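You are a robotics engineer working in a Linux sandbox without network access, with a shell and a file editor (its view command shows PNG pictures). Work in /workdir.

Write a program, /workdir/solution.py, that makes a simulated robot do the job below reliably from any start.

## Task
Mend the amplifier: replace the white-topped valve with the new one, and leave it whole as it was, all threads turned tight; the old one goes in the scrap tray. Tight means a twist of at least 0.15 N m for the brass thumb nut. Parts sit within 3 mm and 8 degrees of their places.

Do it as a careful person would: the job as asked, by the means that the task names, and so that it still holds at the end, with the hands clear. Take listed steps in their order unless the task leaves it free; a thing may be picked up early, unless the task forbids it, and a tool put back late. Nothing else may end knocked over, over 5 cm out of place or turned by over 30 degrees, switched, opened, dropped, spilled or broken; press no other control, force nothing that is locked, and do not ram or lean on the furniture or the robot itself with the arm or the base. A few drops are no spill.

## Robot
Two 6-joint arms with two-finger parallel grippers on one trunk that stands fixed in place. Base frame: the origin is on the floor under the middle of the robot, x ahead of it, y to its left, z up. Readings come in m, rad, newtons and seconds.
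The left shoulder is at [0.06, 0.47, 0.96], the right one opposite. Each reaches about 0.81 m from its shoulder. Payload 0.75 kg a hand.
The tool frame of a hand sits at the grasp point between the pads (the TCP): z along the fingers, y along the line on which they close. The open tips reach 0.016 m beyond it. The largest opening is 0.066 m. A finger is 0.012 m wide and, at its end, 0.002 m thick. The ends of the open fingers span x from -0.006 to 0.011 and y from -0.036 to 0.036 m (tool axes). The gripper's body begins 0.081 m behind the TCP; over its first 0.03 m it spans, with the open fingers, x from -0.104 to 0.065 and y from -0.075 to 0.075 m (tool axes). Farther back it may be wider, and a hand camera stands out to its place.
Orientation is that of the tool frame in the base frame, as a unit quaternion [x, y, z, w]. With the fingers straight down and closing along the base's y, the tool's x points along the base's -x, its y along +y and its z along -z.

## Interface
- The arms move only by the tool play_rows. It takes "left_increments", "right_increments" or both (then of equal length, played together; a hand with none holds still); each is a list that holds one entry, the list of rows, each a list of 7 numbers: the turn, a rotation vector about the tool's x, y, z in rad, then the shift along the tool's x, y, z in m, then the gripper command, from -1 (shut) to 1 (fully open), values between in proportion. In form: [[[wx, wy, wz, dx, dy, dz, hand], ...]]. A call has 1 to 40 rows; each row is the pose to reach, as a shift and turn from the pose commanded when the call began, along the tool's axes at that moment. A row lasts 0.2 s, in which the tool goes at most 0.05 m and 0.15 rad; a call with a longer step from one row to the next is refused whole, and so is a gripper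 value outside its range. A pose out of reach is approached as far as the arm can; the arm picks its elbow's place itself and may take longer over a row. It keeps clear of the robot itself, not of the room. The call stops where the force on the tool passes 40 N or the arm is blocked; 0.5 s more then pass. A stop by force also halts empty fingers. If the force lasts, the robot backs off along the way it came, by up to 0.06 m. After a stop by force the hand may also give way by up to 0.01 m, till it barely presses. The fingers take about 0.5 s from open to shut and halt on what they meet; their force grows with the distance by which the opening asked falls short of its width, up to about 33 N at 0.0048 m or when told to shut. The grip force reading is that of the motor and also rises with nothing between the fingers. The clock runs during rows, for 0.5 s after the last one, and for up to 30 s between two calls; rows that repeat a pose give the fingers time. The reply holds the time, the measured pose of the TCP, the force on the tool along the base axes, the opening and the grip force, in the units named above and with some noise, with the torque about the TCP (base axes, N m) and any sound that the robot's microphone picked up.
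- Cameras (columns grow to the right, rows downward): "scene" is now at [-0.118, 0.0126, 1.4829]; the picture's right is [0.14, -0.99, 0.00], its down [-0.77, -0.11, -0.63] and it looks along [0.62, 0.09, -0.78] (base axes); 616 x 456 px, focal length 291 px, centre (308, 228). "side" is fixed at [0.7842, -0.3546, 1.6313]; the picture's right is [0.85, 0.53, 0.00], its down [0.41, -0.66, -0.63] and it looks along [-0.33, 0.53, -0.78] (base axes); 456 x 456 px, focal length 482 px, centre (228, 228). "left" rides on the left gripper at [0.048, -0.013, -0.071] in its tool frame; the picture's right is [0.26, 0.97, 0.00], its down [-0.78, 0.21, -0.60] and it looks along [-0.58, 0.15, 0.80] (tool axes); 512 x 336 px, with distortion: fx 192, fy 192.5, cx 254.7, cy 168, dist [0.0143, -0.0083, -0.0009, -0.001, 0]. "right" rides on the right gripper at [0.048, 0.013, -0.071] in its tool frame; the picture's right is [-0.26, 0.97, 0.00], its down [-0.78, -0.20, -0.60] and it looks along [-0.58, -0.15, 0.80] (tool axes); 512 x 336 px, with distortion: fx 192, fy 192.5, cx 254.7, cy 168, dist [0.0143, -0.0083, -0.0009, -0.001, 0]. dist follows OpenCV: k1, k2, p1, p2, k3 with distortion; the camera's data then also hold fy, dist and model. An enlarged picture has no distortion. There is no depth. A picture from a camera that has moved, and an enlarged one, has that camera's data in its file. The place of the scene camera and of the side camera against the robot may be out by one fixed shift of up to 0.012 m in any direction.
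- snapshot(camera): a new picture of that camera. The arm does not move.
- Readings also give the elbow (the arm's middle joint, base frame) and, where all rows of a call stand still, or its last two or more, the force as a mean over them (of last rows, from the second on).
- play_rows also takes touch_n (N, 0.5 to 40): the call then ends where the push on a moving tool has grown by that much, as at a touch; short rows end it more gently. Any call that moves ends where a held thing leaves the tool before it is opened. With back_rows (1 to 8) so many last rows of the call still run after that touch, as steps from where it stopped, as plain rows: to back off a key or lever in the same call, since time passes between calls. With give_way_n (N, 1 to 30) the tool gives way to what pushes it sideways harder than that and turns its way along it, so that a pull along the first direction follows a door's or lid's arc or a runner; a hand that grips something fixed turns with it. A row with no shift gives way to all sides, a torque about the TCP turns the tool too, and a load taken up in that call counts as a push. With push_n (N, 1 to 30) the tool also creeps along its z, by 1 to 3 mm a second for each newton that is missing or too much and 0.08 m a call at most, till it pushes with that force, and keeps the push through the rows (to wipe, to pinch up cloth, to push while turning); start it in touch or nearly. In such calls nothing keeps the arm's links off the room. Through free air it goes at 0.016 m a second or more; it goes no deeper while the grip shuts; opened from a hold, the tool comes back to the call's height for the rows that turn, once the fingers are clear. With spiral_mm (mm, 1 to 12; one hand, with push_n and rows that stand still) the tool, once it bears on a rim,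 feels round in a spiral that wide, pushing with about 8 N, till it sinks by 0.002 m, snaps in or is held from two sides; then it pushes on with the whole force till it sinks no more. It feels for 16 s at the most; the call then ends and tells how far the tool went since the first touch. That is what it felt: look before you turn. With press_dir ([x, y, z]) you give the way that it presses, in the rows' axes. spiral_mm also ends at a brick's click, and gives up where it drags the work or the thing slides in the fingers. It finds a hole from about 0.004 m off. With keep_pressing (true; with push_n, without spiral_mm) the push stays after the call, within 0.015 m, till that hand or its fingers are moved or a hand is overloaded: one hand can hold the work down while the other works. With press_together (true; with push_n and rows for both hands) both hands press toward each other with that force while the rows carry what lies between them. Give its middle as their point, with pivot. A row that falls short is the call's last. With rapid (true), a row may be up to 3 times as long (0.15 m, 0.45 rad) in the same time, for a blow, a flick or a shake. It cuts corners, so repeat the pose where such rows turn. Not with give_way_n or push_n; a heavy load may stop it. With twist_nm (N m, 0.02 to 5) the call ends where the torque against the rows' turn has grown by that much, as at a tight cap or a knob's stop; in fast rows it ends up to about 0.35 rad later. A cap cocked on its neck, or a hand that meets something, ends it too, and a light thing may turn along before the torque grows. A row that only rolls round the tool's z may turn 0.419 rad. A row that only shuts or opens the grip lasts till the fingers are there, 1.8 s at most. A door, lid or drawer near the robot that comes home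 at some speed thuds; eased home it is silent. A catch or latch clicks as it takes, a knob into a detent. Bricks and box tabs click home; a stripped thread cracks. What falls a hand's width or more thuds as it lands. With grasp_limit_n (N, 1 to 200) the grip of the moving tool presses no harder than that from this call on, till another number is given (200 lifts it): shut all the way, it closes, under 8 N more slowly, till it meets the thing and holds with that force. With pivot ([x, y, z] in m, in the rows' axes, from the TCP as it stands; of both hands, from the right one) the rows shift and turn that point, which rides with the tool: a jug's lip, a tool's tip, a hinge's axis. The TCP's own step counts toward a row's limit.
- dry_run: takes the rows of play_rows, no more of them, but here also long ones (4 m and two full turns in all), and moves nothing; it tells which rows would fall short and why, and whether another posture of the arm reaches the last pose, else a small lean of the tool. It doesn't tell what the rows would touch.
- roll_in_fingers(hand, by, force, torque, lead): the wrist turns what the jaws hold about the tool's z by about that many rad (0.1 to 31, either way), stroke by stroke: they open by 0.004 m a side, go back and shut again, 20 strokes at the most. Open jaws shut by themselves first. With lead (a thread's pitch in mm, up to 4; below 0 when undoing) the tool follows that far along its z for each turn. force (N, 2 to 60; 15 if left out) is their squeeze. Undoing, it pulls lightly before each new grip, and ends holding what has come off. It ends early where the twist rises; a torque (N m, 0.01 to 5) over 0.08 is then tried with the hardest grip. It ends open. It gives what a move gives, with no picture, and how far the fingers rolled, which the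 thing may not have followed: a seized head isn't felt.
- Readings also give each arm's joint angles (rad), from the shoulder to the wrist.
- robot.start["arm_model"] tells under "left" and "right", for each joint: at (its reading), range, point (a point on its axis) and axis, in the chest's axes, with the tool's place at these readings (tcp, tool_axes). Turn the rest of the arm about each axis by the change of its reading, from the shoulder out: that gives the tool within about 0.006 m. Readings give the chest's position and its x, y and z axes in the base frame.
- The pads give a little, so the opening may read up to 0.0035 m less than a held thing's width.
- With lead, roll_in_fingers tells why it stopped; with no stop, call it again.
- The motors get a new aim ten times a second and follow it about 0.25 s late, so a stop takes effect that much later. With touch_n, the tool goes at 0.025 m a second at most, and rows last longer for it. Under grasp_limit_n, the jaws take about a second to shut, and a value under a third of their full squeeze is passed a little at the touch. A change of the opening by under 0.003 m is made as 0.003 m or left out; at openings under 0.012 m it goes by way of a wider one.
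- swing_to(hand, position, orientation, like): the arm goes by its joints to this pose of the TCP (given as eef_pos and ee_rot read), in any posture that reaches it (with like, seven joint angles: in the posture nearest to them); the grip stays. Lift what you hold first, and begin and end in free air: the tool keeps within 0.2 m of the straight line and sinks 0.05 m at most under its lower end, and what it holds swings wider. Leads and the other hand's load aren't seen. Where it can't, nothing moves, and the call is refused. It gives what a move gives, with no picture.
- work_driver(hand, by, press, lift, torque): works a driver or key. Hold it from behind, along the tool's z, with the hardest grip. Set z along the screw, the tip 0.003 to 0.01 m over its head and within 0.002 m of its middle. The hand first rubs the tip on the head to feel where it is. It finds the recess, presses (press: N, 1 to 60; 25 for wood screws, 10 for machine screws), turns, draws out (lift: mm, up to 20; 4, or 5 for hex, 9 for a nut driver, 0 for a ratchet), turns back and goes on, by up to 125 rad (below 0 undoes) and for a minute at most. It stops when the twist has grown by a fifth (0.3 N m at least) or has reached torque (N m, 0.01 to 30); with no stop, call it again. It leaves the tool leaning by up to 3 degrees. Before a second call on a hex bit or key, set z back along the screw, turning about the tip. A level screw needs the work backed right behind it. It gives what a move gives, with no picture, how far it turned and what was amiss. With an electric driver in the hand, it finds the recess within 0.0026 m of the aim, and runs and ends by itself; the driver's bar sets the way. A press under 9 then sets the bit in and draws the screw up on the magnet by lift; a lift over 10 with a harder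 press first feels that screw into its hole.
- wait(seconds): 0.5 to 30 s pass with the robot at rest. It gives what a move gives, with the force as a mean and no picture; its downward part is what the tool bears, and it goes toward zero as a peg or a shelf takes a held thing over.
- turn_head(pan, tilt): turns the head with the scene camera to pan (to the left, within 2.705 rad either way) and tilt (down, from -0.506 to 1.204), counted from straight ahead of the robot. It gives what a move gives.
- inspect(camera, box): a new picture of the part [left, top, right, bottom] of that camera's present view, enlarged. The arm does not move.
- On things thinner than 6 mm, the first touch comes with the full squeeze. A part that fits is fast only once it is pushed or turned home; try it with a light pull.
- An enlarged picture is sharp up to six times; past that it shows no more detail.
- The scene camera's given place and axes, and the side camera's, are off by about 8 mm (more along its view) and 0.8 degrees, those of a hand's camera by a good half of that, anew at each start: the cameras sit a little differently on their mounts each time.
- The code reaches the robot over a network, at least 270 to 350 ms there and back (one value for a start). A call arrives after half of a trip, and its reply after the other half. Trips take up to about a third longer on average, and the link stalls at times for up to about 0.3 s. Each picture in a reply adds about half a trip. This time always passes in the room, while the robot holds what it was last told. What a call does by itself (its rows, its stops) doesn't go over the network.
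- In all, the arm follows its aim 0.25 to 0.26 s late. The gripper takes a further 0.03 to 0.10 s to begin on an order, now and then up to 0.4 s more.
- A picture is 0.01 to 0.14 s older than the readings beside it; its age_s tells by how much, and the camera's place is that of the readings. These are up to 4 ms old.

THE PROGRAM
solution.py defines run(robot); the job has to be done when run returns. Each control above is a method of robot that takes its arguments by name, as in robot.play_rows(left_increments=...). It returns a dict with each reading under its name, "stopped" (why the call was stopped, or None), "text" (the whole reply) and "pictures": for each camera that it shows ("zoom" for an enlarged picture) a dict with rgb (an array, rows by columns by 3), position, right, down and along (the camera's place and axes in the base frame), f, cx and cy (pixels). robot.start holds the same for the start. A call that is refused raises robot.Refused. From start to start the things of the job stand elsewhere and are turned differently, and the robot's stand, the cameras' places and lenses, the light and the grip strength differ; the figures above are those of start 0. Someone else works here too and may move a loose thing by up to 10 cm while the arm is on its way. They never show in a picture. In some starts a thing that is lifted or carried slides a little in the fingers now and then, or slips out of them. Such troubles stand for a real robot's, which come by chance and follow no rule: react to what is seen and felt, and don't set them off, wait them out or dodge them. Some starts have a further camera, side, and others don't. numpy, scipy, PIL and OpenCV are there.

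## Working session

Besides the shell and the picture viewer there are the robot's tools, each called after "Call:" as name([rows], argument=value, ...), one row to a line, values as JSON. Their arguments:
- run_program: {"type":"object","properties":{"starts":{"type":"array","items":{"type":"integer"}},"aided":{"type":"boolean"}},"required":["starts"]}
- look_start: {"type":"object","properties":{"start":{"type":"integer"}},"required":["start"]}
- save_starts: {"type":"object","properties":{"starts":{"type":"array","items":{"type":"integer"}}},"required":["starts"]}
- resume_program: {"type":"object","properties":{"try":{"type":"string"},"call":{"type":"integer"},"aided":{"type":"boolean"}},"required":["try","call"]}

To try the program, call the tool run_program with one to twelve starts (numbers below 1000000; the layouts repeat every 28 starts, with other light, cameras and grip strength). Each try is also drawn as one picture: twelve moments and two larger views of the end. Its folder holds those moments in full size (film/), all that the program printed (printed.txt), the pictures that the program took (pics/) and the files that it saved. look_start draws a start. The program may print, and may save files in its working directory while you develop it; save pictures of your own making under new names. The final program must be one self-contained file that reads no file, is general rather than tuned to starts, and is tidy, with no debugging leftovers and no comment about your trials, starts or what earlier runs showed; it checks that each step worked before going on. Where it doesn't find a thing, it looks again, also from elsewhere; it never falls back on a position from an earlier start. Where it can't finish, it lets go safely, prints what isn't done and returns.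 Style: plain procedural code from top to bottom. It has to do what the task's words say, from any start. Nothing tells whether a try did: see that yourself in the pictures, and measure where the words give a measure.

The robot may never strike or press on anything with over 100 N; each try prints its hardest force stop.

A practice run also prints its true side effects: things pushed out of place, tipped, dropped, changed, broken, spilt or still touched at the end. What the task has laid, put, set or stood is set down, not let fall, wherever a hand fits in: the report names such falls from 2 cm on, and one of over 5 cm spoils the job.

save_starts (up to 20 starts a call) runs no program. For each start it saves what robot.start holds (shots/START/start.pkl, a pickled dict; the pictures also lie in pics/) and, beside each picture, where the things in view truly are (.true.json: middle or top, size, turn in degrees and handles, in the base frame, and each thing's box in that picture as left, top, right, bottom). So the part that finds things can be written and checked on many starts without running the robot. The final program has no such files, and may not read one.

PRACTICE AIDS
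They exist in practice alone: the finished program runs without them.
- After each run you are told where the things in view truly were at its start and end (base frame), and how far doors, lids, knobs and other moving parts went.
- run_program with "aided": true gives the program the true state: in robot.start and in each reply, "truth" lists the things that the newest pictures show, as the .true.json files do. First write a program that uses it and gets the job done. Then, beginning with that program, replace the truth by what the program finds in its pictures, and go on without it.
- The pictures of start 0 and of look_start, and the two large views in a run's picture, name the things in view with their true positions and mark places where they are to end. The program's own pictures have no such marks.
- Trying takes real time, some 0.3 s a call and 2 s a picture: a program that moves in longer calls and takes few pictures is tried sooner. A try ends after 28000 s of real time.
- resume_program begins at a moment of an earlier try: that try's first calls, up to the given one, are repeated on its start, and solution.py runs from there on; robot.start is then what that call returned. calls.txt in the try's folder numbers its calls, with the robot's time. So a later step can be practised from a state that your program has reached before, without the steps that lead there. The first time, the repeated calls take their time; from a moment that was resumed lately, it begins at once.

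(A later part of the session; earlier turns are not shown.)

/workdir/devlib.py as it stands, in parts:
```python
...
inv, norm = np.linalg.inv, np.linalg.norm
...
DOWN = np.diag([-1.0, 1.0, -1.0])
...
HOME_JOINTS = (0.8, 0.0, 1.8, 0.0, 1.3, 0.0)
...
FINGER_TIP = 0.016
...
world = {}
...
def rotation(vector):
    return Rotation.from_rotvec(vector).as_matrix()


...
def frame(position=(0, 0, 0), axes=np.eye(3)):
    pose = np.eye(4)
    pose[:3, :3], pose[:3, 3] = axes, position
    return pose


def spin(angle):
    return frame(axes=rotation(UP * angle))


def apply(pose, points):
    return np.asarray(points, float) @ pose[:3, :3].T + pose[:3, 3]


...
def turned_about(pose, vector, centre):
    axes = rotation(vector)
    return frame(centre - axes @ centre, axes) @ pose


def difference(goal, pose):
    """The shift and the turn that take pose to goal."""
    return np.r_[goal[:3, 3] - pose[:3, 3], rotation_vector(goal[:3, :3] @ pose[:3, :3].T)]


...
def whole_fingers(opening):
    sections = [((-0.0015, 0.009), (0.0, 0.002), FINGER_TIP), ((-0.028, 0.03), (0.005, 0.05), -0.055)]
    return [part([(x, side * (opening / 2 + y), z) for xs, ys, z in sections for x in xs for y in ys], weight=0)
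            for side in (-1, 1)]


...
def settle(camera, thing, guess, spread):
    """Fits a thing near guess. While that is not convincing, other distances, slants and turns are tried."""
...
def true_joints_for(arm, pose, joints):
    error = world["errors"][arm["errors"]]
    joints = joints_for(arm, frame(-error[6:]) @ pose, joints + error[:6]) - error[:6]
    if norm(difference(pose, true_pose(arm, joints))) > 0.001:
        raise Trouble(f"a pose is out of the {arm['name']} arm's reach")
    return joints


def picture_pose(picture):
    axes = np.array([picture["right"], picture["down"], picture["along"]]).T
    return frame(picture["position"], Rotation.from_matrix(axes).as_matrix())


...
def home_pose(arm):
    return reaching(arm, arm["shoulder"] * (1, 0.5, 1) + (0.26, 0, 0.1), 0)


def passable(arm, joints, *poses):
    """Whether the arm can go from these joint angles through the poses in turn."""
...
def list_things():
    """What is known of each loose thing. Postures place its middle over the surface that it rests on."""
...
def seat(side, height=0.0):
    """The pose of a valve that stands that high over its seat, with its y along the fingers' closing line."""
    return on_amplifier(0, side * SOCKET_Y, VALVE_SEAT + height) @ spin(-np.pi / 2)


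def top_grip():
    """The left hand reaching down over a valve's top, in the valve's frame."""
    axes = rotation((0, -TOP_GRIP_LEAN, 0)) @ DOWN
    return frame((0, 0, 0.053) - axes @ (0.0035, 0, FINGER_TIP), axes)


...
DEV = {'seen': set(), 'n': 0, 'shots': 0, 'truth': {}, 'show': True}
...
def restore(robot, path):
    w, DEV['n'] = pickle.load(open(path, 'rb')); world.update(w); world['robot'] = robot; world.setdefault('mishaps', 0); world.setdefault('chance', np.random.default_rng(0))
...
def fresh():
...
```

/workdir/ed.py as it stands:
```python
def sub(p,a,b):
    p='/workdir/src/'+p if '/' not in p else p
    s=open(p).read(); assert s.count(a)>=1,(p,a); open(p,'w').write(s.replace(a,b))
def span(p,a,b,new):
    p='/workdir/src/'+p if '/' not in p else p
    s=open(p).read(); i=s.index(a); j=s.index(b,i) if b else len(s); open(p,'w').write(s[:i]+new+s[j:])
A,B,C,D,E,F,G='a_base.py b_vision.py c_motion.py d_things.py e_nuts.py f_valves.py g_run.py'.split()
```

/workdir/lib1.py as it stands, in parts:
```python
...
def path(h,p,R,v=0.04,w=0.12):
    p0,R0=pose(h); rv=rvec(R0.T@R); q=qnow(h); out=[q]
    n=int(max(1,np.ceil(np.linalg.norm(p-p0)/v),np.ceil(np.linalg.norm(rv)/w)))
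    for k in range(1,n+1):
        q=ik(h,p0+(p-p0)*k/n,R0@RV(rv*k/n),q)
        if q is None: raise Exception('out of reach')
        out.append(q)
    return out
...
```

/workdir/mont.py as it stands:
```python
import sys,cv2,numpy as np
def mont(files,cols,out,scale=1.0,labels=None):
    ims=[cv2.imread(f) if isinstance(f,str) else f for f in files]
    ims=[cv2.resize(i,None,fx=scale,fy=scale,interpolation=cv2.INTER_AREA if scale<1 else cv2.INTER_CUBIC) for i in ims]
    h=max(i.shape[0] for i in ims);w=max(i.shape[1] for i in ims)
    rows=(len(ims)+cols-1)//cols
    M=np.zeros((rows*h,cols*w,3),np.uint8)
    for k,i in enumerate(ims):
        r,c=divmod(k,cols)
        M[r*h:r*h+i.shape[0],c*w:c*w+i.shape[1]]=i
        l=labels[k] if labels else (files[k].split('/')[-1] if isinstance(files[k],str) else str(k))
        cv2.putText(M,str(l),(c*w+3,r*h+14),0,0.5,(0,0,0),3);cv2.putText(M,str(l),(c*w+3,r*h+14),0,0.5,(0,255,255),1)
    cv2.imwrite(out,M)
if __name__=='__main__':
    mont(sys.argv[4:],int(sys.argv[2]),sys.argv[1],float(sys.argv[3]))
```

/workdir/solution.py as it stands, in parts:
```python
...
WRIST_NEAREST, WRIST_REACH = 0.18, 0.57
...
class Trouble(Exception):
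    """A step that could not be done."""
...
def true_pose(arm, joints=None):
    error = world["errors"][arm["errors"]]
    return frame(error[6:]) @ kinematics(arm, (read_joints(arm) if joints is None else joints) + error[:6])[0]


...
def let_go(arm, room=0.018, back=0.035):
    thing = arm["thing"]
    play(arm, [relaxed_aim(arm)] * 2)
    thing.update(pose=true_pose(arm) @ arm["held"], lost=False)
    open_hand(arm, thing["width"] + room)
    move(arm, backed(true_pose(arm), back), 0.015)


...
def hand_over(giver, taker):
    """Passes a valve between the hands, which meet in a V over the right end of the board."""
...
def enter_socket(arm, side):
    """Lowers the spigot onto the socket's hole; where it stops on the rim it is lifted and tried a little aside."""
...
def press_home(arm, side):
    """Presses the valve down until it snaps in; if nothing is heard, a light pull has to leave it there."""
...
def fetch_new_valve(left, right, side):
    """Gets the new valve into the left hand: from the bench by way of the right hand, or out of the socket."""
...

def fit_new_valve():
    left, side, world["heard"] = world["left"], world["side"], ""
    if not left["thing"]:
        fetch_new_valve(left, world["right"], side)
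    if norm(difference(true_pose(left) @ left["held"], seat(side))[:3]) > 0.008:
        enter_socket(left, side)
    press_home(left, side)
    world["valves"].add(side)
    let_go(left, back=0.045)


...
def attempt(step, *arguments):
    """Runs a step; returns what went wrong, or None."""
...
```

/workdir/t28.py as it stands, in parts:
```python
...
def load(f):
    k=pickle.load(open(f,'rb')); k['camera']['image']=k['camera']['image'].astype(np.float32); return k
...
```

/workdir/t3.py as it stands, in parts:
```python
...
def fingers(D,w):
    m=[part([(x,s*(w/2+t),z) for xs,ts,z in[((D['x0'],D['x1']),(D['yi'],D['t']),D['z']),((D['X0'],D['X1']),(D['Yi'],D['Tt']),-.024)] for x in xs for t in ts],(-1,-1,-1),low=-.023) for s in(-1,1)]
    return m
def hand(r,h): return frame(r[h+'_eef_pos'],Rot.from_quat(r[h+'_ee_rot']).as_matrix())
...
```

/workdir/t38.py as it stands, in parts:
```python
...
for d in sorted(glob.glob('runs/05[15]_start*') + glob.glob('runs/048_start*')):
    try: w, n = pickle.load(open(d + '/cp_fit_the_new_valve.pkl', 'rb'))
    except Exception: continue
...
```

Call:
run_program(starts=[120,125,130,135,140])

```text
start 120: the program ran to its end; ended at 1751 s after 916 calls; force stops 1, the hardest at 40 N; side effects: none; picture: runs/062_start120/film.png
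truly, at the start (base frame, m): retainer bar middle [0.43, 0.09, 0.928], turned -90.0 degrees; valve middle [0.43, 0.122, 0.882], turned -90.0 degrees; valve middle [0.534, -0.243, 0.795], turned 114.0 degrees; brass thumb nut middle [0.43, 0.175, 0.939], turned -90.0 degrees; brass thumb nut middle [0.43, 0.005, 0.939], turned -90.0 degrees; white-topped valve middle [0.43, 0.058, 0.882], turned -90.0 degrees; scrap top [0.4, -0.12, 0.796], turned -90.0 degrees; scrap tray middle [0.4, -0.12, 0.807], turned -90.0 degrees; amplifier chassis middle [0.464, 0.09, 0.865], turned -90.0 degrees; service work board middle [0.46, 0.08, 0.793], turned -90.0 degrees
truly, at the end (base frame, m): retainer bar middle [0.429, 0.09, 0.928], turned -90.0 degrees; valve middle [0.429, 0.122, 0.882], turned -90.0 degrees; valve middle [0.429, 0.058, 0.882], turned 14.0 degrees; brass thumb nut middle [0.429, 0.175, 0.939], turned -131.0 degrees; brass thumb nut middle [0.43, 0.005, 0.939], turned -153.0 degrees; white-topped valve middle [0.403, -0.119, 0.812], turned -1.0 degrees; scrap top [0.4, -0.12, 0.796], turned -90.0 degrees; scrap tray middle [0.4, -0.12, 0.807], turned -90.0 degrees; job sheet middle [0.45, -0.415, 0.781], its own corners [[0.365, -0.382, 0.78], [0.391, -0.484, 0.781], [0.534, -0.448, 0.78], [0.509, -0.346, 0.78]], 100% lying open; amplifier chassis middle [0.463, 0.09, 0.865], turned -90.0 degrees; amplifier leaflet middle [0.451, 0.586, 0.913], turned -87.0 degrees; service work board middle [0.46, 0.08, 0.793], turned -90.0 degrees
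truly, parts that move: guitar blend knob turns from 0 (shut) to 300 (open) degrees: 300 at the start, 300 to 300 on the way, 300 at the end; case carrying handle turns from 0 (shut) to 90 (open) degrees: 0 at the start, 0 to 0 on the way, 0 at the end; guitar tone knob turns from 0 (shut) to 300 (open) degrees: 300 at the start, 300 to 300 on the way, 300 at the end
The right nut stands firm against 0.30 N m.
The left nut stands firm against 0.45 N m.
The right nut stands firm against 0.29 N m.
The left nut stands firm against 0.40 N m.
The amplifier is mended.

start 125: the program ran to its end; ended at 1302 s after 713 calls; force stops 0; side effects: none; picture: runs/062_start125/film.png
truly, at the start (base frame, m): retainer bar middle [0.38, 0.14, 0.928], turned -90.0 degrees; valve middle [0.38, 0.172, 0.882], turned -90.0 degrees; valve middle [0.538, -0.171, 0.795], turned -28.0 degrees; brass thumb nut middle [0.38, 0.225, 0.939], turned -90.0 degrees; brass thumb nut middle [0.38, 0.055, 0.939], turned -90.0 degrees; white-topped valve middle [0.38, 0.108, 0.882], turned -90.0 degrees; scrap top [0.358, -0.094, 0.796], turned 50.0 degrees; scrap tray middle [0.358, -0.094, 0.807], turned 50.0 degrees; amplifier chassis middle [0.414, 0.14, 0.865], turned -90.0 degrees; service work board middle [0.41, 0.13, 0.793], turned -90.0 degrees; job sheet middle [0.4, -0.365, 0.781], its own corners [[0.316, -0.332, 0.78], [0.341, -0.434, 0.781], [0.484, -0.398, 0.78], [0.459, -0.296, 0.78]], 100% lying open; cavity cover middle [0.703, 0.19, 0.932], turned -90.0 degrees
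truly, at the end (base frame, m): retainer bar middle [0.38, 0.142, 0.928], turned -91.0 degrees; valve middle [0.38, 0.173, 0.882], turned -90.0 degrees; valve middle [0.379, 0.109, 0.882], turned -46.0 degrees; brass thumb nut middle [0.38, 0.226, 0.939], turned -174.0 degrees; brass thumb nut middle [0.379, 0.056, 0.939], turned 170.0 degrees; white-topped valve middle [0.358, -0.089, 0.812], turned -39.0 degrees; scrap top [0.358, -0.093, 0.796], turned 50.0 degrees; amplifier chassis middle [0.414, 0.141, 0.865], turned -90.0 degrees; job sheet middle [0.4, -0.365, 0.781], its own corners [[0.316, -0.332, 0.78], [0.341, -0.434, 0.781], [0.484, -0.398, 0.78], [0.459, -0.296, 0.78]], 100% lying open; scrap tray middle [0.358, -0.093, 0.807], turned 50.0 degrees; service work board middle [0.41, 0.13, 0.793], turned -90.0 degrees; lithium cell middle [0.6, -0.29, 0.819], turned 30.0 degrees; mixing cup middle [0.57, -0.4, 0.808], turned -90.0 degrees; lithium cell middle [0.6, -0.23, 0.819], turned -10.0 degrees
truly, parts that move: test button slides from 0 (shut) to 2 (open) mm: -0 at the start, -0 to -0 on the way, -0 at the end; guitar blend knob turns from 0 (shut) to 300 (open) degrees: 300 at the start, 300 to 300 on the way, 300 at the end; guitar tone knob turns from 0 (shut) to 300 (open) degrees: 300 at the start, 300 to 300 on the way, 300 at the end; case carrying handle turns from 0 (shut) to 90 (open) degrees: 0 at the start, 0 to 0 on the way, 0 at the end
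The right nut stands firm against 0.38 N m.
The left nut stands firm against 0.41 N m.
The right nut stands firm against 0.44 N m.
The left nut stands firm against 0.36 N m.
The amplifier is mended.

start 130: the program ran to its end; ended at 1810 s after 981 calls; force stops 0; side effects: none; picture: runs/062_start130/film.png
truly, at the start (base frame, m): retainer bar middle [0.38, 0.04, 0.928], turned -90.0 degrees; valve middle [0.38, 0.072, 0.882], turned -90.0 degrees; valve middle [0.545, -0.206, 0.801], turned -61.0 degrees; brass thumb nut middle [0.38, 0.125, 0.939], turned -90.0 degrees; brass thumb nut middle [0.38, -0.045, 0.939], turned -90.0 degrees; white-topped valve middle [0.38, 0.008, 0.882], turned -90.0 degrees; scrap top [0.361, -0.185, 0.796], turned -54.0 degrees; amplifier chassis middle [0.414, 0.04, 0.865], turned -90.0 degrees; scrap tray middle [0.361, -0.185, 0.807], turned -54.0 degrees; service work board middle [0.41, 0.03, 0.793], turned -90.0 degrees
truly, at the end (base frame, m): retainer bar middle [0.379, 0.04, 0.928], turned -90.0 degrees; valve middle [0.38, 0.072, 0.882], turned -90.0 degrees; valve middle [0.38, 0.008, 0.882], turned 121.0 degrees; brass thumb nut middle [0.38, 0.125, 0.939], turned -180.0 degrees; brass thumb nut middle [0.38, -0.045, 0.939], turned -178.0 degrees; white-topped valve middle [0.36, -0.184, 0.812], turned 36.0 degrees; scrap top [0.362, -0.185, 0.796], turned -54.0 degrees; scrap tray middle [0.362, -0.185, 0.807], turned -54.0 degrees; amplifier leaflet middle [0.391, 0.542, 0.913], turned -86.0 degrees; job sheet middle [0.4, -0.465, 0.781], its own corners [[0.315, -0.432, 0.78], [0.341, -0.534, 0.781], [0.484, -0.498, 0.78], [0.459, -0.396, 0.78]], 100% lying open; amplifier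 chassis middle [0.414, 0.04, 0.865], turned -90.0 degrees; lithium cell middle [0.6, -0.33, 0.819], turned -10.0 degrees; lithium cell middle [0.6, -0.39, 0.819], turned 30.0 degrees; truss rod wrench middle [0.601, 0.379, 0.8], turned -8.0 degrees; service work board middle [0.41, 0.03, 0.793], turned -90.0 degrees; mixing cup middle [0.57, -0.5, 0.808], turned -90.0 degrees
truly, parts that move: case carrying handle turns from 0 (shut) to 90 (open) degrees: 0 at the start, 0 to 0 on the way, 0 at the end; guitar blend knob turns from 0 (shut) to 300 (open) degrees: 300 at the start, 300 to 300 on the way, 300 at the end; guitar tone knob turns from 0 (shut) to 300 (open) degrees: 300 at the start, 300 to 300 on the way, 300 at the end
The right nut stands firm against 0.30 N m.
The left nut stands firm against 0.36 N m.
The right nut stands firm against 0.34 N m.
The left nut stands firm against 0.40 N m.
The amplifier is mended.

start 135: the program ran to its end; ended at 1783 s after 933 calls; force stops 0; side effects: none; picture: runs/062_start135/film.png
truly, at the start (base frame, m): retainer bar middle [0.38, 0.04, 0.928], turned -90.0 degrees; valve middle [0.38, 0.072, 0.882], turned -90.0 degrees; valve middle [0.56, -0.193, 0.795], turned 173.0 degrees; brass thumb nut middle [0.38, 0.125, 0.939], turned -90.0 degrees; brass thumb nut middle [0.38, -0.045, 0.939], turned -90.0 degrees; white-topped valve middle [0.38, 0.008, 0.882], turned -90.0 degrees; scrap top [0.35, -0.17, 0.796], turned -90.0 degrees; amplifier chassis middle [0.414, 0.04, 0.865], turned -90.0 degrees; scrap tray middle [0.35, -0.17, 0.807], turned -90.0 degrees; service work board middle [0.41, 0.03, 0.793], turned -90.0 degrees
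truly, at the end (base frame, m): retainer bar middle [0.424, 0.275, 0.796], turned 3.0 degrees; valve middle [0.38, 0.072, 0.882], turned -90.0 degrees; valve middle [0.414, 0.249, 0.813], turned 170.0 degrees; brass thumb nut middle [0.482, 0.234, 0.799], turned 158.0 degrees; brass thumb nut middle [0.367, 0.236, 0.799], turned -68.0 degrees; white-topped valve middle [0.355, -0.163, 0.811], turned -2.0 degrees; scrap top [0.35, -0.17, 0.796], turned -90.0 degrees; scrap tray middle [0.35, -0.17, 0.807], turned -90.0 degrees; amplifier leaflet middle [0.408, 0.569, 0.913], turned -95.0 degrees; job sheet middle [0.4, -0.465, 0.781], its own corners [[0.315, -0.432, 0.78], [0.341, -0.534, 0.781], [0.484, -0.498, 0.78], [0.459, -0.396, 0.78]], 100% lying open; amplifier chassis middle [0.414, 0.04, 0.865], turned -90.0 degrees; lithium cell middle [0.6, -0.33, 0.819], turned -10.0 degrees; lithium cell middle [0.6, -0.39, 0.819], turned 30.0 degrees; truss rod wrench middle [0.601, 0.379, 0.8], turned -8.0 degrees; service work board middle [0.41, 0.03, 0.793], turned -90.0 degrees; dusting cloth middle [0.649, 0.392, 0.842], its own corners [[0.607, 0.388, 0.81], [0.654, 0.342, 0.838], [0.71, 0.41, 0.845], [0.652, 0.372, 0.843]], 66% lying open
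truly, parts that move: guitar blend knob turns from 0 (shut) to 300 (open) degrees: 300 at the start, 300 to 300 on the way, 300 at the end; guitar tone knob turns from 0 (shut) to 300 (open) degrees: 300 at the start, 300 to 300 on the way, 300 at the end; test button slides from 0 (shut) to 2 (open) mm: -0 at the start, -0 to -0 on the way, -0 at the end; case carrying handle turns from 0 (shut) to 90 (open) degrees: 0 at the start, 0 to 0 on the way, 0 at the end
take off the left nut: the nut slipped out of the fingers
take off the left nut: the left arm finds no way to get there
take off the left nut: the left arm finds no way to get there
fit the new valve: a pose is out of the left arm's reach
fit the new valve: a pose is out of the left arm's reach
fit the new valve: a pose is out of the left arm's reach
fit the new valve: a pose is out of the left arm's reach
fit the new valve: a pose is out of the left arm's reach
fit the new valve: a pose is out of the left arm's reach
fit the new valve: a pose is out of the left arm's reach
Not done: fit the new valve, put on the bar, put on the right nut, put on the left nut, go over the right nut again, go over the left nut again

start 140: the program ran to its end; ended at 1415 s after 809 calls; force stops 1, the hardest at 40 N; side effects: none; picture: runs/062_start140/film.png
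truly, at the start (base frame, m): retainer bar middle [0.43, 0.14, 0.928], turned -90.0 degrees; valve middle [0.43, 0.172, 0.882], turned -90.0 degrees; valve middle [0.563, -0.112, 0.806], turned -53.0 degrees; brass thumb nut middle [0.43, 0.225, 0.939], turned -90.0 degrees; brass thumb nut middle [0.43, 0.055, 0.939], turned -90.0 degrees; white-topped valve middle [0.43, 0.108, 0.882], turned -90.0 degrees; scrap top [0.4, -0.07, 0.796], turned -90.0 degrees; amplifier chassis middle [0.464, 0.14, 0.865], turned -90.0 degrees; scrap tray middle [0.4, -0.07, 0.807], turned -90.0 degrees; service work board middle [0.46, 0.13, 0.793], turned -90.0 degrees; cavity cover middle [0.753, 0.19, 0.932], turned -90.0 degrees
truly, at the end (base frame, m): retainer bar middle [0.431, 0.139, 0.928], turned -90.0 degrees; valve middle [0.43, 0.172, 0.882], turned -90.0 degrees; valve middle [0.43, 0.108, 0.882], turned 135.0 degrees; brass thumb nut middle [0.43, 0.225, 0.939], turned -175.0 degrees; brass thumb nut middle [0.43, 0.055, 0.939], turned 177.0 degrees; white-topped valve middle [0.405, -0.067, 0.812], turned 0.0 degrees; scrap top [0.4, -0.07, 0.796], turned -90.0 degrees; amplifier chassis middle [0.464, 0.14, 0.865], turned -90.0 degrees; job sheet middle [0.45, -0.365, 0.781], its own corners [[0.366, -0.332, 0.78], [0.391, -0.434, 0.781], [0.534, -0.398, 0.78], [0.509, -0.296, 0.78]], 100% lying open; service work board middle [0.46, 0.13, 0.793], turned -90.0 degrees; scrap tray middle [0.4, -0.07, 0.807], turned -90.0 degrees; amplifier leaflet middle [0.461, 0.646, 0.913], turned -94.0 degrees
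truly, parts that move: case carrying handle turns from 0 (shut) to 90 (open) degrees: 0 at the start, 0 to 0 on the way, 0 at the end; guitar blend knob turns from 0 (shut) to 300 (open) degrees: 300 at the start, 300 to 300 on the way, 300 at the end; guitar tone knob turns from 0 (shut) to 300 (open) degrees: 300 at the start, 300 to 300 on the way, 300 at the end; test button slides from 0 (shut) to 2 (open) mm: -0 at the start, -0 to -0 on the way, -0 at the end
The right nut stands firm against 0.40 N m.
The left nut stands firm against 0.40 N m.
put on the left nut: the amplifier was not where it had been
The left nut stands firm against 0.48 N m.
The right nut stands firm against 0.45 N m.
The left nut stands firm against 0.36 N m.
go over the left nut again: the amplifier was not where it had been
The left nut stands firm against 0.38 N m.
The amplifier is mended.
```

```bash
cd /workdir; cmp solution.py final_062.py && echo same; ls runs/062_start135; wc -l runs/062_start135/calls.txt; tail -70 runs/062_start135/calls.txt | cut -c1-120; ls runs/062_start135/pics | tail -30
```

```text
same
calls.txt
film
film.png
pics
printed.txt
solution.py
933 runs/062_start135/calls.txt
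864 1677.3 s play_rows
865 1678.5 s play_rows
866 1678.9 s inspect
867 1680.9 s play_rows
868 1682.1 s play_rows
869 1682.5 s inspect
870 1684.1 s play_rows
871 1685.3 s play_rows
872 1686.6 s play_rows
873 1687.9 s play_rows
874 1688.2 s inspect
875 1694.0 s play_rows
876 1695.2 s play_rows
877 1696.5 s play_rows
878 1697.7 s play_rows
879 1699.5 s play_rows
880 1701.0 s play_rows
881 1703.1 s play_rows
882 1707.5 s play_rows
883 1707.8 s inspect
884 1713.8 s play_rows
885 1719.3 s play_rows
886 1721.1 s play_rows
887 1721.4 s inspect
888 1723.4 s play_rows
889 1723.7 s inspect
890 1725.7 s play_rows
891 1726.0 s inspect
892 1727.9 s play_rows
893 1728.3 s inspect
894 1730.3 s play_rows
895 1730.6 s inspect
896 1732.6 s play_rows
897 1733.0 s inspect
898 1735.0 s play_rows
899 1735.3 s inspect
900 1737.3 s play_rows
901 1737.6 s inspect
902 1739.6 s play_rows
903 1740.0 s inspect
904 1742.0 s play_rows
905 1742.4 s inspect
906 1744.4 s play_rows
907 1744.8 s inspect
908 1746.7 s play_rows
909 1747.0 s inspect
910 1749.0 s play_rows
911 1749.4 s inspect
912 1751.3 s play_rows
913 1751.7 s inspect
914 1754.3 s play_rows
915 1757.1 s play_rows
916 1758.4 s play_rows
917 1759.7 s play_rows
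918 1760.9 s play_rows
919 1762.1 s play_rows
920 1763.4 s play_rows
921 1764.6 s play_rows
922 1765.9 s play_rows
923 1767.2 s play_rows
924 1768.4 s play_rows
925 1769.7 s play_rows
926 1770.9 s play_rows
927 1772.2 s play_rows
928 1773.4 s play_rows
929 1774.7 s play_rows
930 1776.0 s play_rows
931 1777.4 s play_rows
932 1779.1 s play_rows
933 1782.6 s play_rows
948_zoom.json
948_zoom.png
952_zoom.json
952_zoom.png
954_zoom.json
954_zoom.png
956_zoom.json
956_zoom.png
959_zoom.json
959_zoom.png
961_zoom.json
961_zoom.png
963_zoom.json
963_zoom.png
965_zoom.json
965_zoom.png
967_zoom.json
967_zoom.png
969_zoom.json
969_zoom.png
971_zoom.json
971_zoom.png
973_zoom.json
973_zoom.png
975_zoom.json
975_zoom.png
977_zoom.json
977_zoom.png
979_zoom.json
979_zoom.png
```

View /workdir/runs/062_start135/film.png

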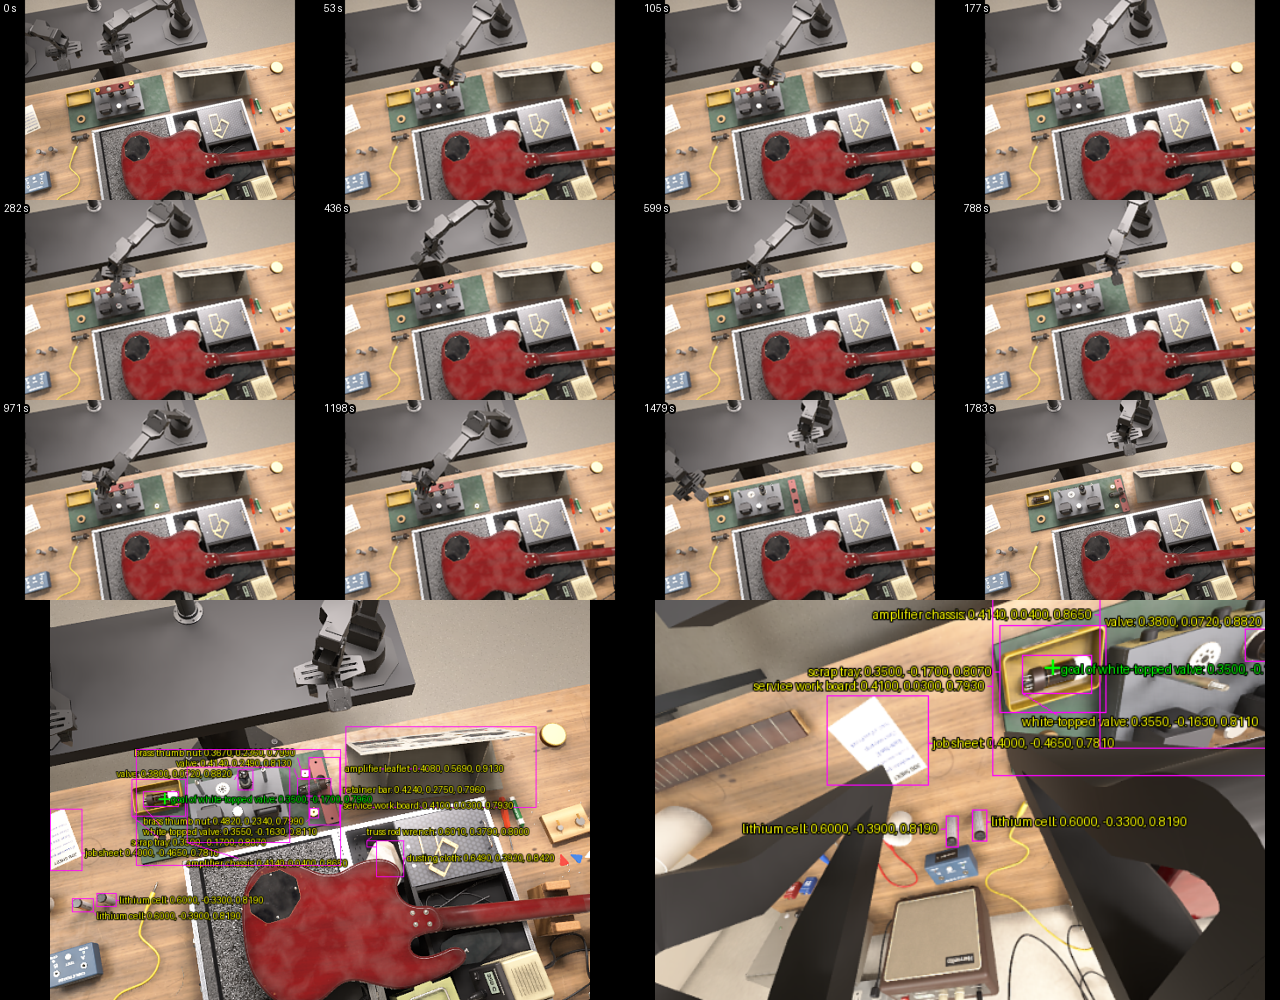

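```bash
cd /workdir; ls runs/062_start135/pics/*.png | tail -24 | xargs -n1 basename | tr '\n' ' '; python3 mont.py m.png 4 0.42 $(ls runs/062_start135/pics/*.png | tail -24 | head -12); sed -n 835,866p runs/062_start135/calls.txt | tr '\n' ';'
```

```text
884_zoom.png 897_zoom.png 911_zoom.png 913_zoom.png 923_zoom.png 927_zoom.png 931_zoom.png 934_zoom.png 939_zoom.png 948_zoom.png 952_zoom.png 954_zoom.png 956_zoom.png 959_zoom.png 961_zoom.png 963_zoom.png 965_zoom.png 967_zoom.png 969_zoom.png 971_zoom.png 973_zoom.png 975_zoom.png 977_zoom.png 979_zoom.png 835 1609.2 s play_rows;836 1612.1 s play_rows;837 1613.7 s play_rows;838 1615.0 s play_rows;839 1616.2 s play_rows;840 1617.5 s play_rows;841 1618.7 s play_rows;842 1620.0 s play_rows;843 1621.4 s play_rows;844 1623.0 s play_rows;845 1625.5 s play_rows;846 1626.9 s play_rows;847 1627.2 s inspect;848 1634.1 s play_rows;849 1634.5 s inspect;850 1641.0 s play_rows;851 1642.3 s play_rows;852 1643.5 s play_rows;853 1644.8 s play_rows;854 1646.0 s play_rows;855 1647.2 s play_rows;856 1649.1 s play_rows;857 1651.0 s play_rows;858 1651.3 s inspect;859 1659.6 s play_rows;860 1664.0 s play_rows;861 1665.5 s play_rows;862 1665.8 s inspect;863 1672.8 s play_rows;864 1677.3 s play_rows;865 1678.5 s play_rows;866 1678.9 s inspect;
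```

View /workdir/m.png

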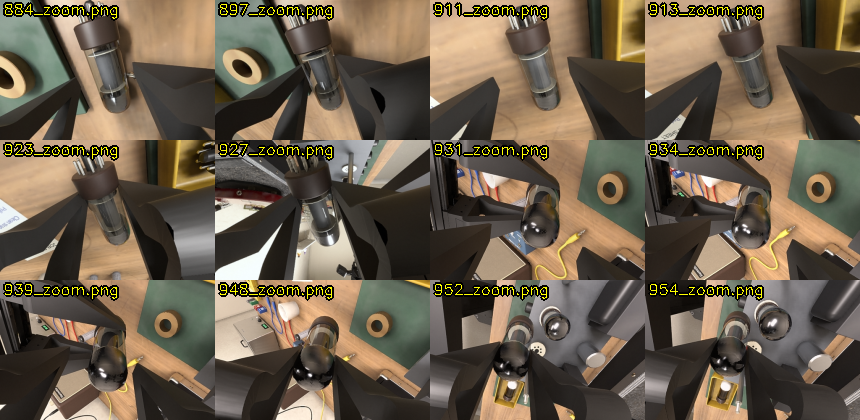

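```bash
cd /workdir; cat > t40.py <<'EOF'
import pickle, glob, json, sys, numpy as np, cv2
import devlib as L
from devlib import *
L.DEV['show'] = False; L.log = lambda *a: None; L.list_things()
w, n = pickle.load(open('runs/057_start115/cp_newleft.pkl', 'rb')); world.update(w); arm = w['left']; L.list_things()
print('115 held', np.round(arm['held'][:3, 3] * 1e3, 1), np.round(arm['held'][:3, 2], 3), 'nominal', np.round(inv(top_grip())[:3, 3] * 1e3, 1), np.round(inv(top_grip())[:3, 2], 3))
for k in (948, 952, 954, 956, 979):
    j = json.load(open(f'runs/062_start135/pics/{k}_zoom.json'))
    img = cv2.imread(f'runs/062_start135/pics/{k}_zoom.png')[..., ::-1].astype(np.float32)
    cam = {'image': img, 'pose': arm['given mount'], 'f': j['f'], 'centre': np.array([j['cx'], j['cy']]), 'screens': whole_fingers(0.029)}
    best = max((settle(cam, world['new valve'], inv(top_grip()) @ turned_about(np.eye(4), (0, a, 0), (0, 0, 0.06)), (0.006, 0.1)) for a in (-0.2, 0, 0.2)), key=lambda f: f[1])
    print(k, np.round(best[1], 2), np.round(best[0][:3, 3] * 1e3, 1), np.round(best[0][:3, 2], 3), np.round(j['position'], 3))
world['amplifier'] = frame((0.38, 0.04, 0.78))
print('mount diff', np.round(difference(arm['mount'], arm['given mount']) * [1e3,1e3,1e3,57,57,57], 1))
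q0 = true_joints_for(arm, home_pose(arm), np.array(HOME_JOINTS))
for lean in (-6, -3, 0, 3, 6, 10):
    axes = rotation((0, -np.radians(lean), 0)) @ DOWN
    grip = frame((0, 0, 0.053) - axes @ (0.0035, 0, FINGER_TIP), axes)
    out = []
    for yaw in (0, 0.3, 0.6):
        for h in (0, 0.021):
            p = seat(-1, h) @ spin(yaw) @ grip
            out.append('%.3f%s' % (norm(apply(p, (0, 0, -0.2)) - arm['shoulder']), '' if passable(arm, q0, p) else '!'))
    print(lean, out)
EOF
python3 build.py lib; python3 t40.py; cmp solution.py final_062.py
```

```text
115 held [13.9  0.8 68.8] [-0.173 -0.02  -0.985] nominal [12.7  0.  68.2] [-0.174  0.    -0.985]
948 0.93 [10.9  5.3 78.5] [-0.15  -0.112 -0.982] [ 0.332 -0.098  1.023]
952 0.92 [10.9  4.9 78.8] [-0.15  -0.106 -0.983] [0.34  0.09  1.048]
954 0.93 [10.9  5.  78.7] [-0.149 -0.109 -0.983] [0.346 0.086 1.02 ]
956 0.92 [10.9  4.7 78.6] [-0.149 -0.102 -0.984] [0.341 0.094 1.047]
979 0.89 [10.8  4.4 78.7] [-0.148 -0.099 -0.984] [0.347 0.084 1.023]
mount diff [-3.3 -3.5 -1.1 -0.4 -0.3  0. ]
-6 ['0.601', '0.606!', '0.604', '0.609!', '0.605', '0.610!']
-3 ['0.592', '0.597', '0.594', '0.599', '0.594', '0.600']
0 ['0.583', '0.589', '0.583', '0.589', '0.584', '0.589']
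3 ['0.574', '0.580', '0.573', '0.579', '0.573', '0.578']
6 ['0.565', '0.571', '0.562', '0.568', '0.562', '0.567']
10 ['0.553', '0.559', '0.548', '0.554', '0.547', '0.552']
```

```bash
cd /workdir; cat > t41.py <<'EOF'
import pickle, glob, json, sys, numpy as np, cv2
import devlib as L
from devlib import *
L.DEV['show'] = False; L.log = lambda *a: None; L.list_things()
w, n = pickle.load(open('runs/057_start115/cp_newleft.pkl', 'rb')); world.update(w); arm = w['left']; L.list_things()
for run in ('135', '130'):
    for f in sorted(glob.glob(f'runs/062_start{run}/pics/*_zoom.json'), key=lambda s: int(s.split('/')[-1].split('_')[0])):
        j = json.load(open(f)); tool = picture_pose(j) @ inv(arm['given mount'])
        k = int(f.split('/')[-1].split('_')[0])
        if (run == '135' and 925 < k < 960) or (run == '130' and abs(tool[0, 3] - 0.38) < 0.03 and abs(tool[1, 3] - 0.015) < 0.03 and tool[2, 3] < 0.97 and 400 < k < 640):
            print(run, k, np.round(tool[:3, 3], 3), 'z', np.round(tool[:3, 2], 3), 'y', np.round(tool[:3, 1], 2), 'wrist %.3f' % norm(apply(tool, (0, 0, -0.2)) - arm['shoulder']))
EOF
python3 t41.py
```

```text
135 927 [ 0.41  -0.158  0.959] z [ 0.206  0.691 -0.693] y [-0.93  0.36  0.08] wrist 0.838
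135 931 [ 0.382 -0.094  1.026] z [ 0.329 -0.721 -0.61 ] y [ 0.27  0.69 -0.67] wrist 0.526
135 934 [ 0.389 -0.104  1.014] z [ 0.332 -0.719 -0.61 ] y [ 0.27  0.69 -0.67] wrist 0.534
135 939 [ 0.398 -0.127  0.998] z [ 0.335 -0.721 -0.607] y [ 0.27  0.69 -0.67] wrist 0.551
135 948 [ 0.402 -0.139  0.992] z [ 0.335 -0.721 -0.606] y [ 0.27  0.69 -0.67] wrist 0.561
135 952 [0.34  0.043 0.975] z [-0.127  0.002 -0.992] y [ 0.99 -0.05 -0.13] wrist 0.567
135 954 [0.346 0.039 0.947] z [-0.133  0.01  -0.991] y [ 0.99 -0.04 -0.13] wrist 0.566
135 956 [0.341 0.047 0.974] z [-0.133  0.007 -0.991] y [ 0.99 -0.05 -0.13] wrist 0.566
135 959 [0.347 0.038 0.95 ] z [-0.134  0.006 -0.991] y [ 0.99 -0.05 -0.13] wrist 0.567
130 493 [0.386 0.014 0.944] z [-0.005 -0.118 -0.993] y [ 1.   -0.01 -0.  ] wrist 0.572
130 495 [0.385 0.015 0.923] z [-0.013 -0.116 -0.993] y [ 1.   -0.02 -0.01] wrist 0.566
130 496 [0.385 0.015 0.923] z [-0.013 -0.115 -0.993] y [ 1.   -0.02 -0.01] wrist 0.566
130 508 [0.385 0.014 0.903] z [-0.003 -0.126 -0.992] y [ 1.   -0.02 -0.  ] wrist 0.559
130 509 [0.385 0.014 0.903] z [-0.003 -0.126 -0.992] y [ 1.   -0.02 -0.  ] wrist 0.559
130 515 [0.384 0.015 0.902] z [-0.    -0.124 -0.992] y [ 1.   -0.02  0.  ] wrist 0.557
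130 516 [0.384 0.015 0.902] z [-0.    -0.124 -0.992] y [ 1.   -0.02  0.  ] wrist 0.557
130 570 [0.386 0.042 0.928] z [ 0.034 -0.002 -0.999] y [ 1.   -0.02  0.03] wrist 0.559
```

```bash
cd /workdir; python3 mont.py m.png 3 0.8 runs/062_start135/pics/{931,934,939,948,952,954}_zoom.png
```

```text
(no output)
```

View /workdir/m.png

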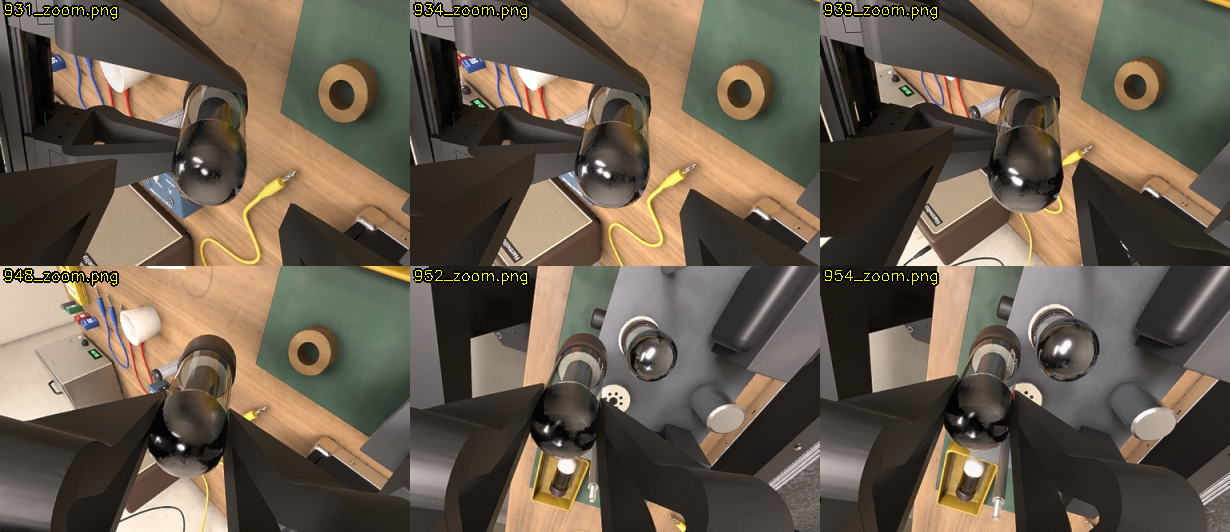

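```bash
cd /workdir; python3 - <<'EOF'
import glob, pickle, numpy as np
import devlib as L
from devlib import *
rows = []
for f in sorted(glob.glob('runs/*/cp_newleft.pkl')):
    try:
        w, n = pickle.load(open(f, 'rb'))
        world.update(w); arm = w['left']; h = arm['held']
        p = seat(w['side'], 0.02) @ inv(h)
        import os
        rows.append((f[5:18], *np.round(h[:3, 3] * 1e3), *np.round(h[:2, 2], 2), round(norm(apply(p, (0, 0, -0.2)) - arm['shoulder']), 3), os.path.exists(f.replace('newleft', 'fit_the_new_valve'))))
    except Exception as e:
        pass
for r in rows: print(*r)
EOF
```

```text
028_start0/cp 14.0 2.0 69.0 -0.18 -0.04 0.526 True
034_start2/cp 14.0 0.0 69.0 -0.17 -0.01 0.559 True
037_start15/c 17.0 3.0 71.0 -0.18 -0.01 0.489 True
037_start6/cp 12.0 -1.0 67.0 -0.16 0.01 0.56 True
037_start7/cp 12.0 -1.0 68.0 -0.17 0.01 0.455 True
041_start32/c 13.0 0.0 69.0 -0.17 -0.01 0.534 True
041_start44/c 14.0 -0.0 67.0 -0.18 0.0 0.529 True
041_start50/c 15.0 0.0 69.0 -0.18 -0.0 0.456 True
041_start54/c 13.0 -0.0 67.0 -0.17 -0.0 0.488 True
043_start39/c 11.0 -0.0 68.0 -0.17 -0.0 0.452 True
043_start46/c 11.0 -1.0 67.0 -0.16 0.01 0.564 True
045_start31/c 14.0 1.0 68.0 -0.18 -0.02 0.495 True
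045_start38/c 14.0 -0.0 69.0 -0.17 0.0 0.556 True
045_start49/c 14.0 2.0 70.0 -0.19 -0.05 0.558 True
045_start50/c 14.0 -0.0 69.0 -0.18 -0.0 0.456 True
045_start53/c 13.0 1.0 69.0 -0.17 -0.02 0.559 True
048_start33/c 14.0 -1.0 68.0 -0.18 0.01 0.461 True
048_start37/c 15.0 3.0 70.0 -0.18 -0.05 0.561 True
048_start40/c 15.0 -0.0 68.0 -0.17 0.0 0.556 True
048_start56/c 14.0 -0.0 67.0 -0.17 0.0 0.521 True
048_start57/c 14.0 1.0 70.0 -0.18 -0.01 0.52 True
048_start64/c 12.0 1.0 68.0 -0.17 -0.02 0.558 True
051_start41/c 16.0 3.0 70.0 -0.18 -0.06 0.493 True
051_start42/c 13.0 1.0 69.0 -0.18 -0.03 0.556 True
051_start45/c 15.0 -1.0 68.0 -0.17 0.01 0.52 True
051_start47/c 14.0 2.0 70.0 -0.17 -0.04 0.534 True
051_start48/c 15.0 3.0 68.0 -0.17 -0.05 0.5 True
051_start51/c 12.0 0.0 70.0 -0.17 -0.01 0.559 True
051_start52/c 12.0 -1.0 67.0 -0.16 0.01 0.521 True
051_start55/c 12.0 2.0 68.0 -0.17 -0.04 0.499 True
051_start61/c 16.0 3.0 71.0 -0.2 -0.05 0.496 True
055_start42/c 20.0 7.0 73.0 -0.25 -0.12 0.56 True
055_start66/c 14.0 -1.0 69.0 -0.17 0.01 0.555 True
055_start68/c 13.0 2.0 70.0 -0.17 -0.03 0.56 True
055_start74/c 12.0 2.0 71.0 -0.09 -0.03 0.584 True
057_start115/ 14.0 1.0 69.0 -0.17 -0.02 0.496 True
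061_start105/ 12.0 -0.0 68.0 -0.17 -0.0 0.554 True
```

```bash
cd /workdir; cat > ed62.py <<'EOF'
from ed import *
s = open(F).read()
s = s[:s.index('def fit_new_valve():')] + '''def in_socket(arm, side):
    return norm(difference(true_pose(arm) @ arm["held"], seat(side))[:3]) < 0.008


def reaches_socket(arm, side):
    """Whether the arm can stand the valve over its socket, the way that it sits in the fingers."""
    wrist = apply(seat(side, 0.02) @ inv(arm["held"]), (0, 0, -0.2))
    return norm(wrist - arm["shoulder"]) < WRIST_REACH + 0.016


def fit_new_valve():
    """A hold that does not reach the socket, or keeps failing there, is renewed by way of the right hand."""
    left, right, side, world["heard"] = world["left"], world["right"], world["side"], ""
    if left["thing"] and not in_socket(left, side) and (world["mishaps"] % 2 == 0 or not reaches_socket(left, side)):
        hand_over(left, right)
    if not left["thing"]:
        fetch_new_valve(left, right, side)
    if not in_socket(left, side):
        if not reaches_socket(left, side):
            raise Trouble("the new valve sits badly in the left hand")
        enter_socket(left, side)
    press_home(left, side)
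    world["valves"].add(side)
    let_go(left, back=0.045)
'''
open(F, 'w').write(s)
EOF
python3 ed62.py; python3 build.py final; awk 'length>120' solution.py; python3 -c "import solution"; diff final_062.py solution.py; cp solution.py final_063.py; rm -rf src_063; cp -r src src_063
```

```text
Traceback (most recent call last):
  File "/workdir/ed62.py", line 2, in <module>
    s = open(F).read()
        ~~~~^^^
FileNotFoundError: [Errno 2] No such file or directory: 'f_valves.py'
```

Call:
run_program(starts=[145])

```text
start 145: the program ran to its end; ended at 1283 s after 775 calls; force stops 0; side effects: none; picture: runs/063_start145/film.png
truly, at the start (base frame, m): retainer bar middle [0.33, 0.09, 0.928], turned -90.0 degrees; valve middle [0.33, 0.122, 0.882], turned -90.0 degrees; valve middle [0.519, -0.128, 0.795], turned 169.0 degrees; brass thumb nut middle [0.33, 0.175, 0.939], turned -90.0 degrees; brass thumb nut middle [0.33, 0.005, 0.939], turned -90.0 degrees; white-topped valve middle [0.33, 0.058, 0.882], turned -90.0 degrees; scrap top [0.3, -0.12, 0.796], turned -90.0 degrees; scrap tray middle [0.3, -0.12, 0.807], turned -90.0 degrees; amplifier chassis middle [0.364, 0.09, 0.865], turned -90.0 degrees; service work board middle [0.36, 0.08, 0.793], turned -90.0 degrees; cavity cover middle [0.653, 0.14, 0.932], turned -90.0 degrees; yellow guitar plug middle [0.559, -0.175, 0.787], turned -121.0 degrees; lithium cell middle [0.55, -0.28, 0.819], turned -10.0 degrees; truss rod wrench middle [0.551, 0.429, 0.8], turned -8.0 degrees
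truly, at the end (base frame, m): retainer bar middle [0.33, 0.092, 0.928], turned -91.0 degrees; valve middle [0.33, 0.124, 0.882], turned -91.0 degrees; valve middle [0.329, 0.06, 0.882], turned 12.0 degrees; brass thumb nut middle [0.33, 0.177, 0.939], turned -180.0 degrees; brass thumb nut middle [0.329, 0.007, 0.939], turned 153.0 degrees; white-topped valve middle [0.306, -0.114, 0.812], turned 0.0 degrees; scrap top [0.3, -0.12, 0.796], turned -90.0 degrees; job sheet middle [0.35, -0.415, 0.781], its own corners [[0.265, -0.382, 0.78], [0.291, -0.484, 0.781], [0.434, -0.448, 0.78], [0.409, -0.346, 0.78]], 100% lying open; scrap tray middle [0.3, -0.12, 0.807], turned -90.0 degrees; amplifier chassis middle [0.363, 0.091, 0.865], turned -91.0 degrees; lithium cell middle [0.55, -0.28, 0.819], turned -10.0 degrees; lithium cell middle [0.55, -0.34, 0.819], turned 30.0 degrees; mixing cup middle [0.52, -0.45, 0.808], turned -90.0 degrees; service work board middle [0.36, 0.08, 0.793], turned -90.0 degrees; amplifier leaflet middle [0.349, 0.63, 0.913], turned -83.0 degrees; truss rod wrench middle [0.551, 0.429, 0.8], turned -8.0 degrees
truly, parts that move: guitar blend knob turns from 0 (shut) to 300 (open) degrees: 300 at the start, 300 to 300 on the way, 300 at the end; guitar tone knob turns from 0 (shut) to 300 (open) degrees: 300 at the start, 300 to 300 on the way, 300 at the end; test button slides from 0 (shut) to 2 (open) mm: -0 at the start, -0 to -0 on the way, -0 at the end; case carrying handle turns from 0 (shut) to 90 (open) degrees: 0 at the start, 0 to 0 on the way, 0 at the end
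The right nut stands firm against 0.50 N m.
The left nut stands firm against 0.39 N m.
The right nut stands firm against 0.43 N m.
The left nut stands firm against 0.45 N m.
The amplifier is mended.
```

```bash
cd /workdir; sed -i "s#open(F)#open('src/' + F)#; s#open(F, 'w')#open('src/' + F, 'w')#" ed62.py && python3 ed62.py && python3 build.py final && awk 'length>120' solution.py && python3 -c "import solution" && diff final_062.py solution.py; cp solution.py final_064.py; rm -rf src_063 final_063.py src_064; cp -r src src_064
cat > e26.py <<'EOF'

def run(robot):
    restore(robot, '/workdir/runs/057_start115/cp_newleft.pkl'); fresh()
    world['mishaps'] = 2
    print(attempt(fit_new_valve))
EOF
python3 build.py e26.py; grep -c "def reaches_socket" solution.py
```

```text
1834a1835,1844
> def in_socket(arm, side):
>     return norm(difference(true_pose(arm) @ arm["held"], seat(side))[:3]) < 0.008
> 
> 
> def reaches_socket(arm, side):
>     """Whether the arm can stand the valve over its socket, the way that it sits in the fingers."""
>     wrist = apply(seat(side, 0.02) @ inv(arm["held"]), (0, 0, -0.2))
>     return norm(wrist - arm["shoulder"]) < WRIST_REACH + 0.016
> 
> 
1836c1846,1849
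<     left, side, world["heard"] = world["left"], world["side"], ""
---
>     """A hold that does not reach the socket, or keeps failing there, is renewed by way of the right hand."""
>     left, right, side, world["heard"] = world["left"], world["right"], world["side"], ""
>     if left["thing"] and not in_socket(left, side) and (world["mishaps"] % 2 == 0 or not reaches_socket(left, side)):
>         hand_over(left, right)
1838,1839c1851,1854
<         fetch_new_valve(left, world["right"], side)
<     if norm(difference(true_pose(left) @ left["held"], seat(side))[:3]) > 0.008:
---
>         fetch_new_valve(left, right, side)
>     if not in_socket(left, side):
>         if not reaches_socket(left, side):
>             raise Trouble("the new valve sits badly in the left hand")
1
```

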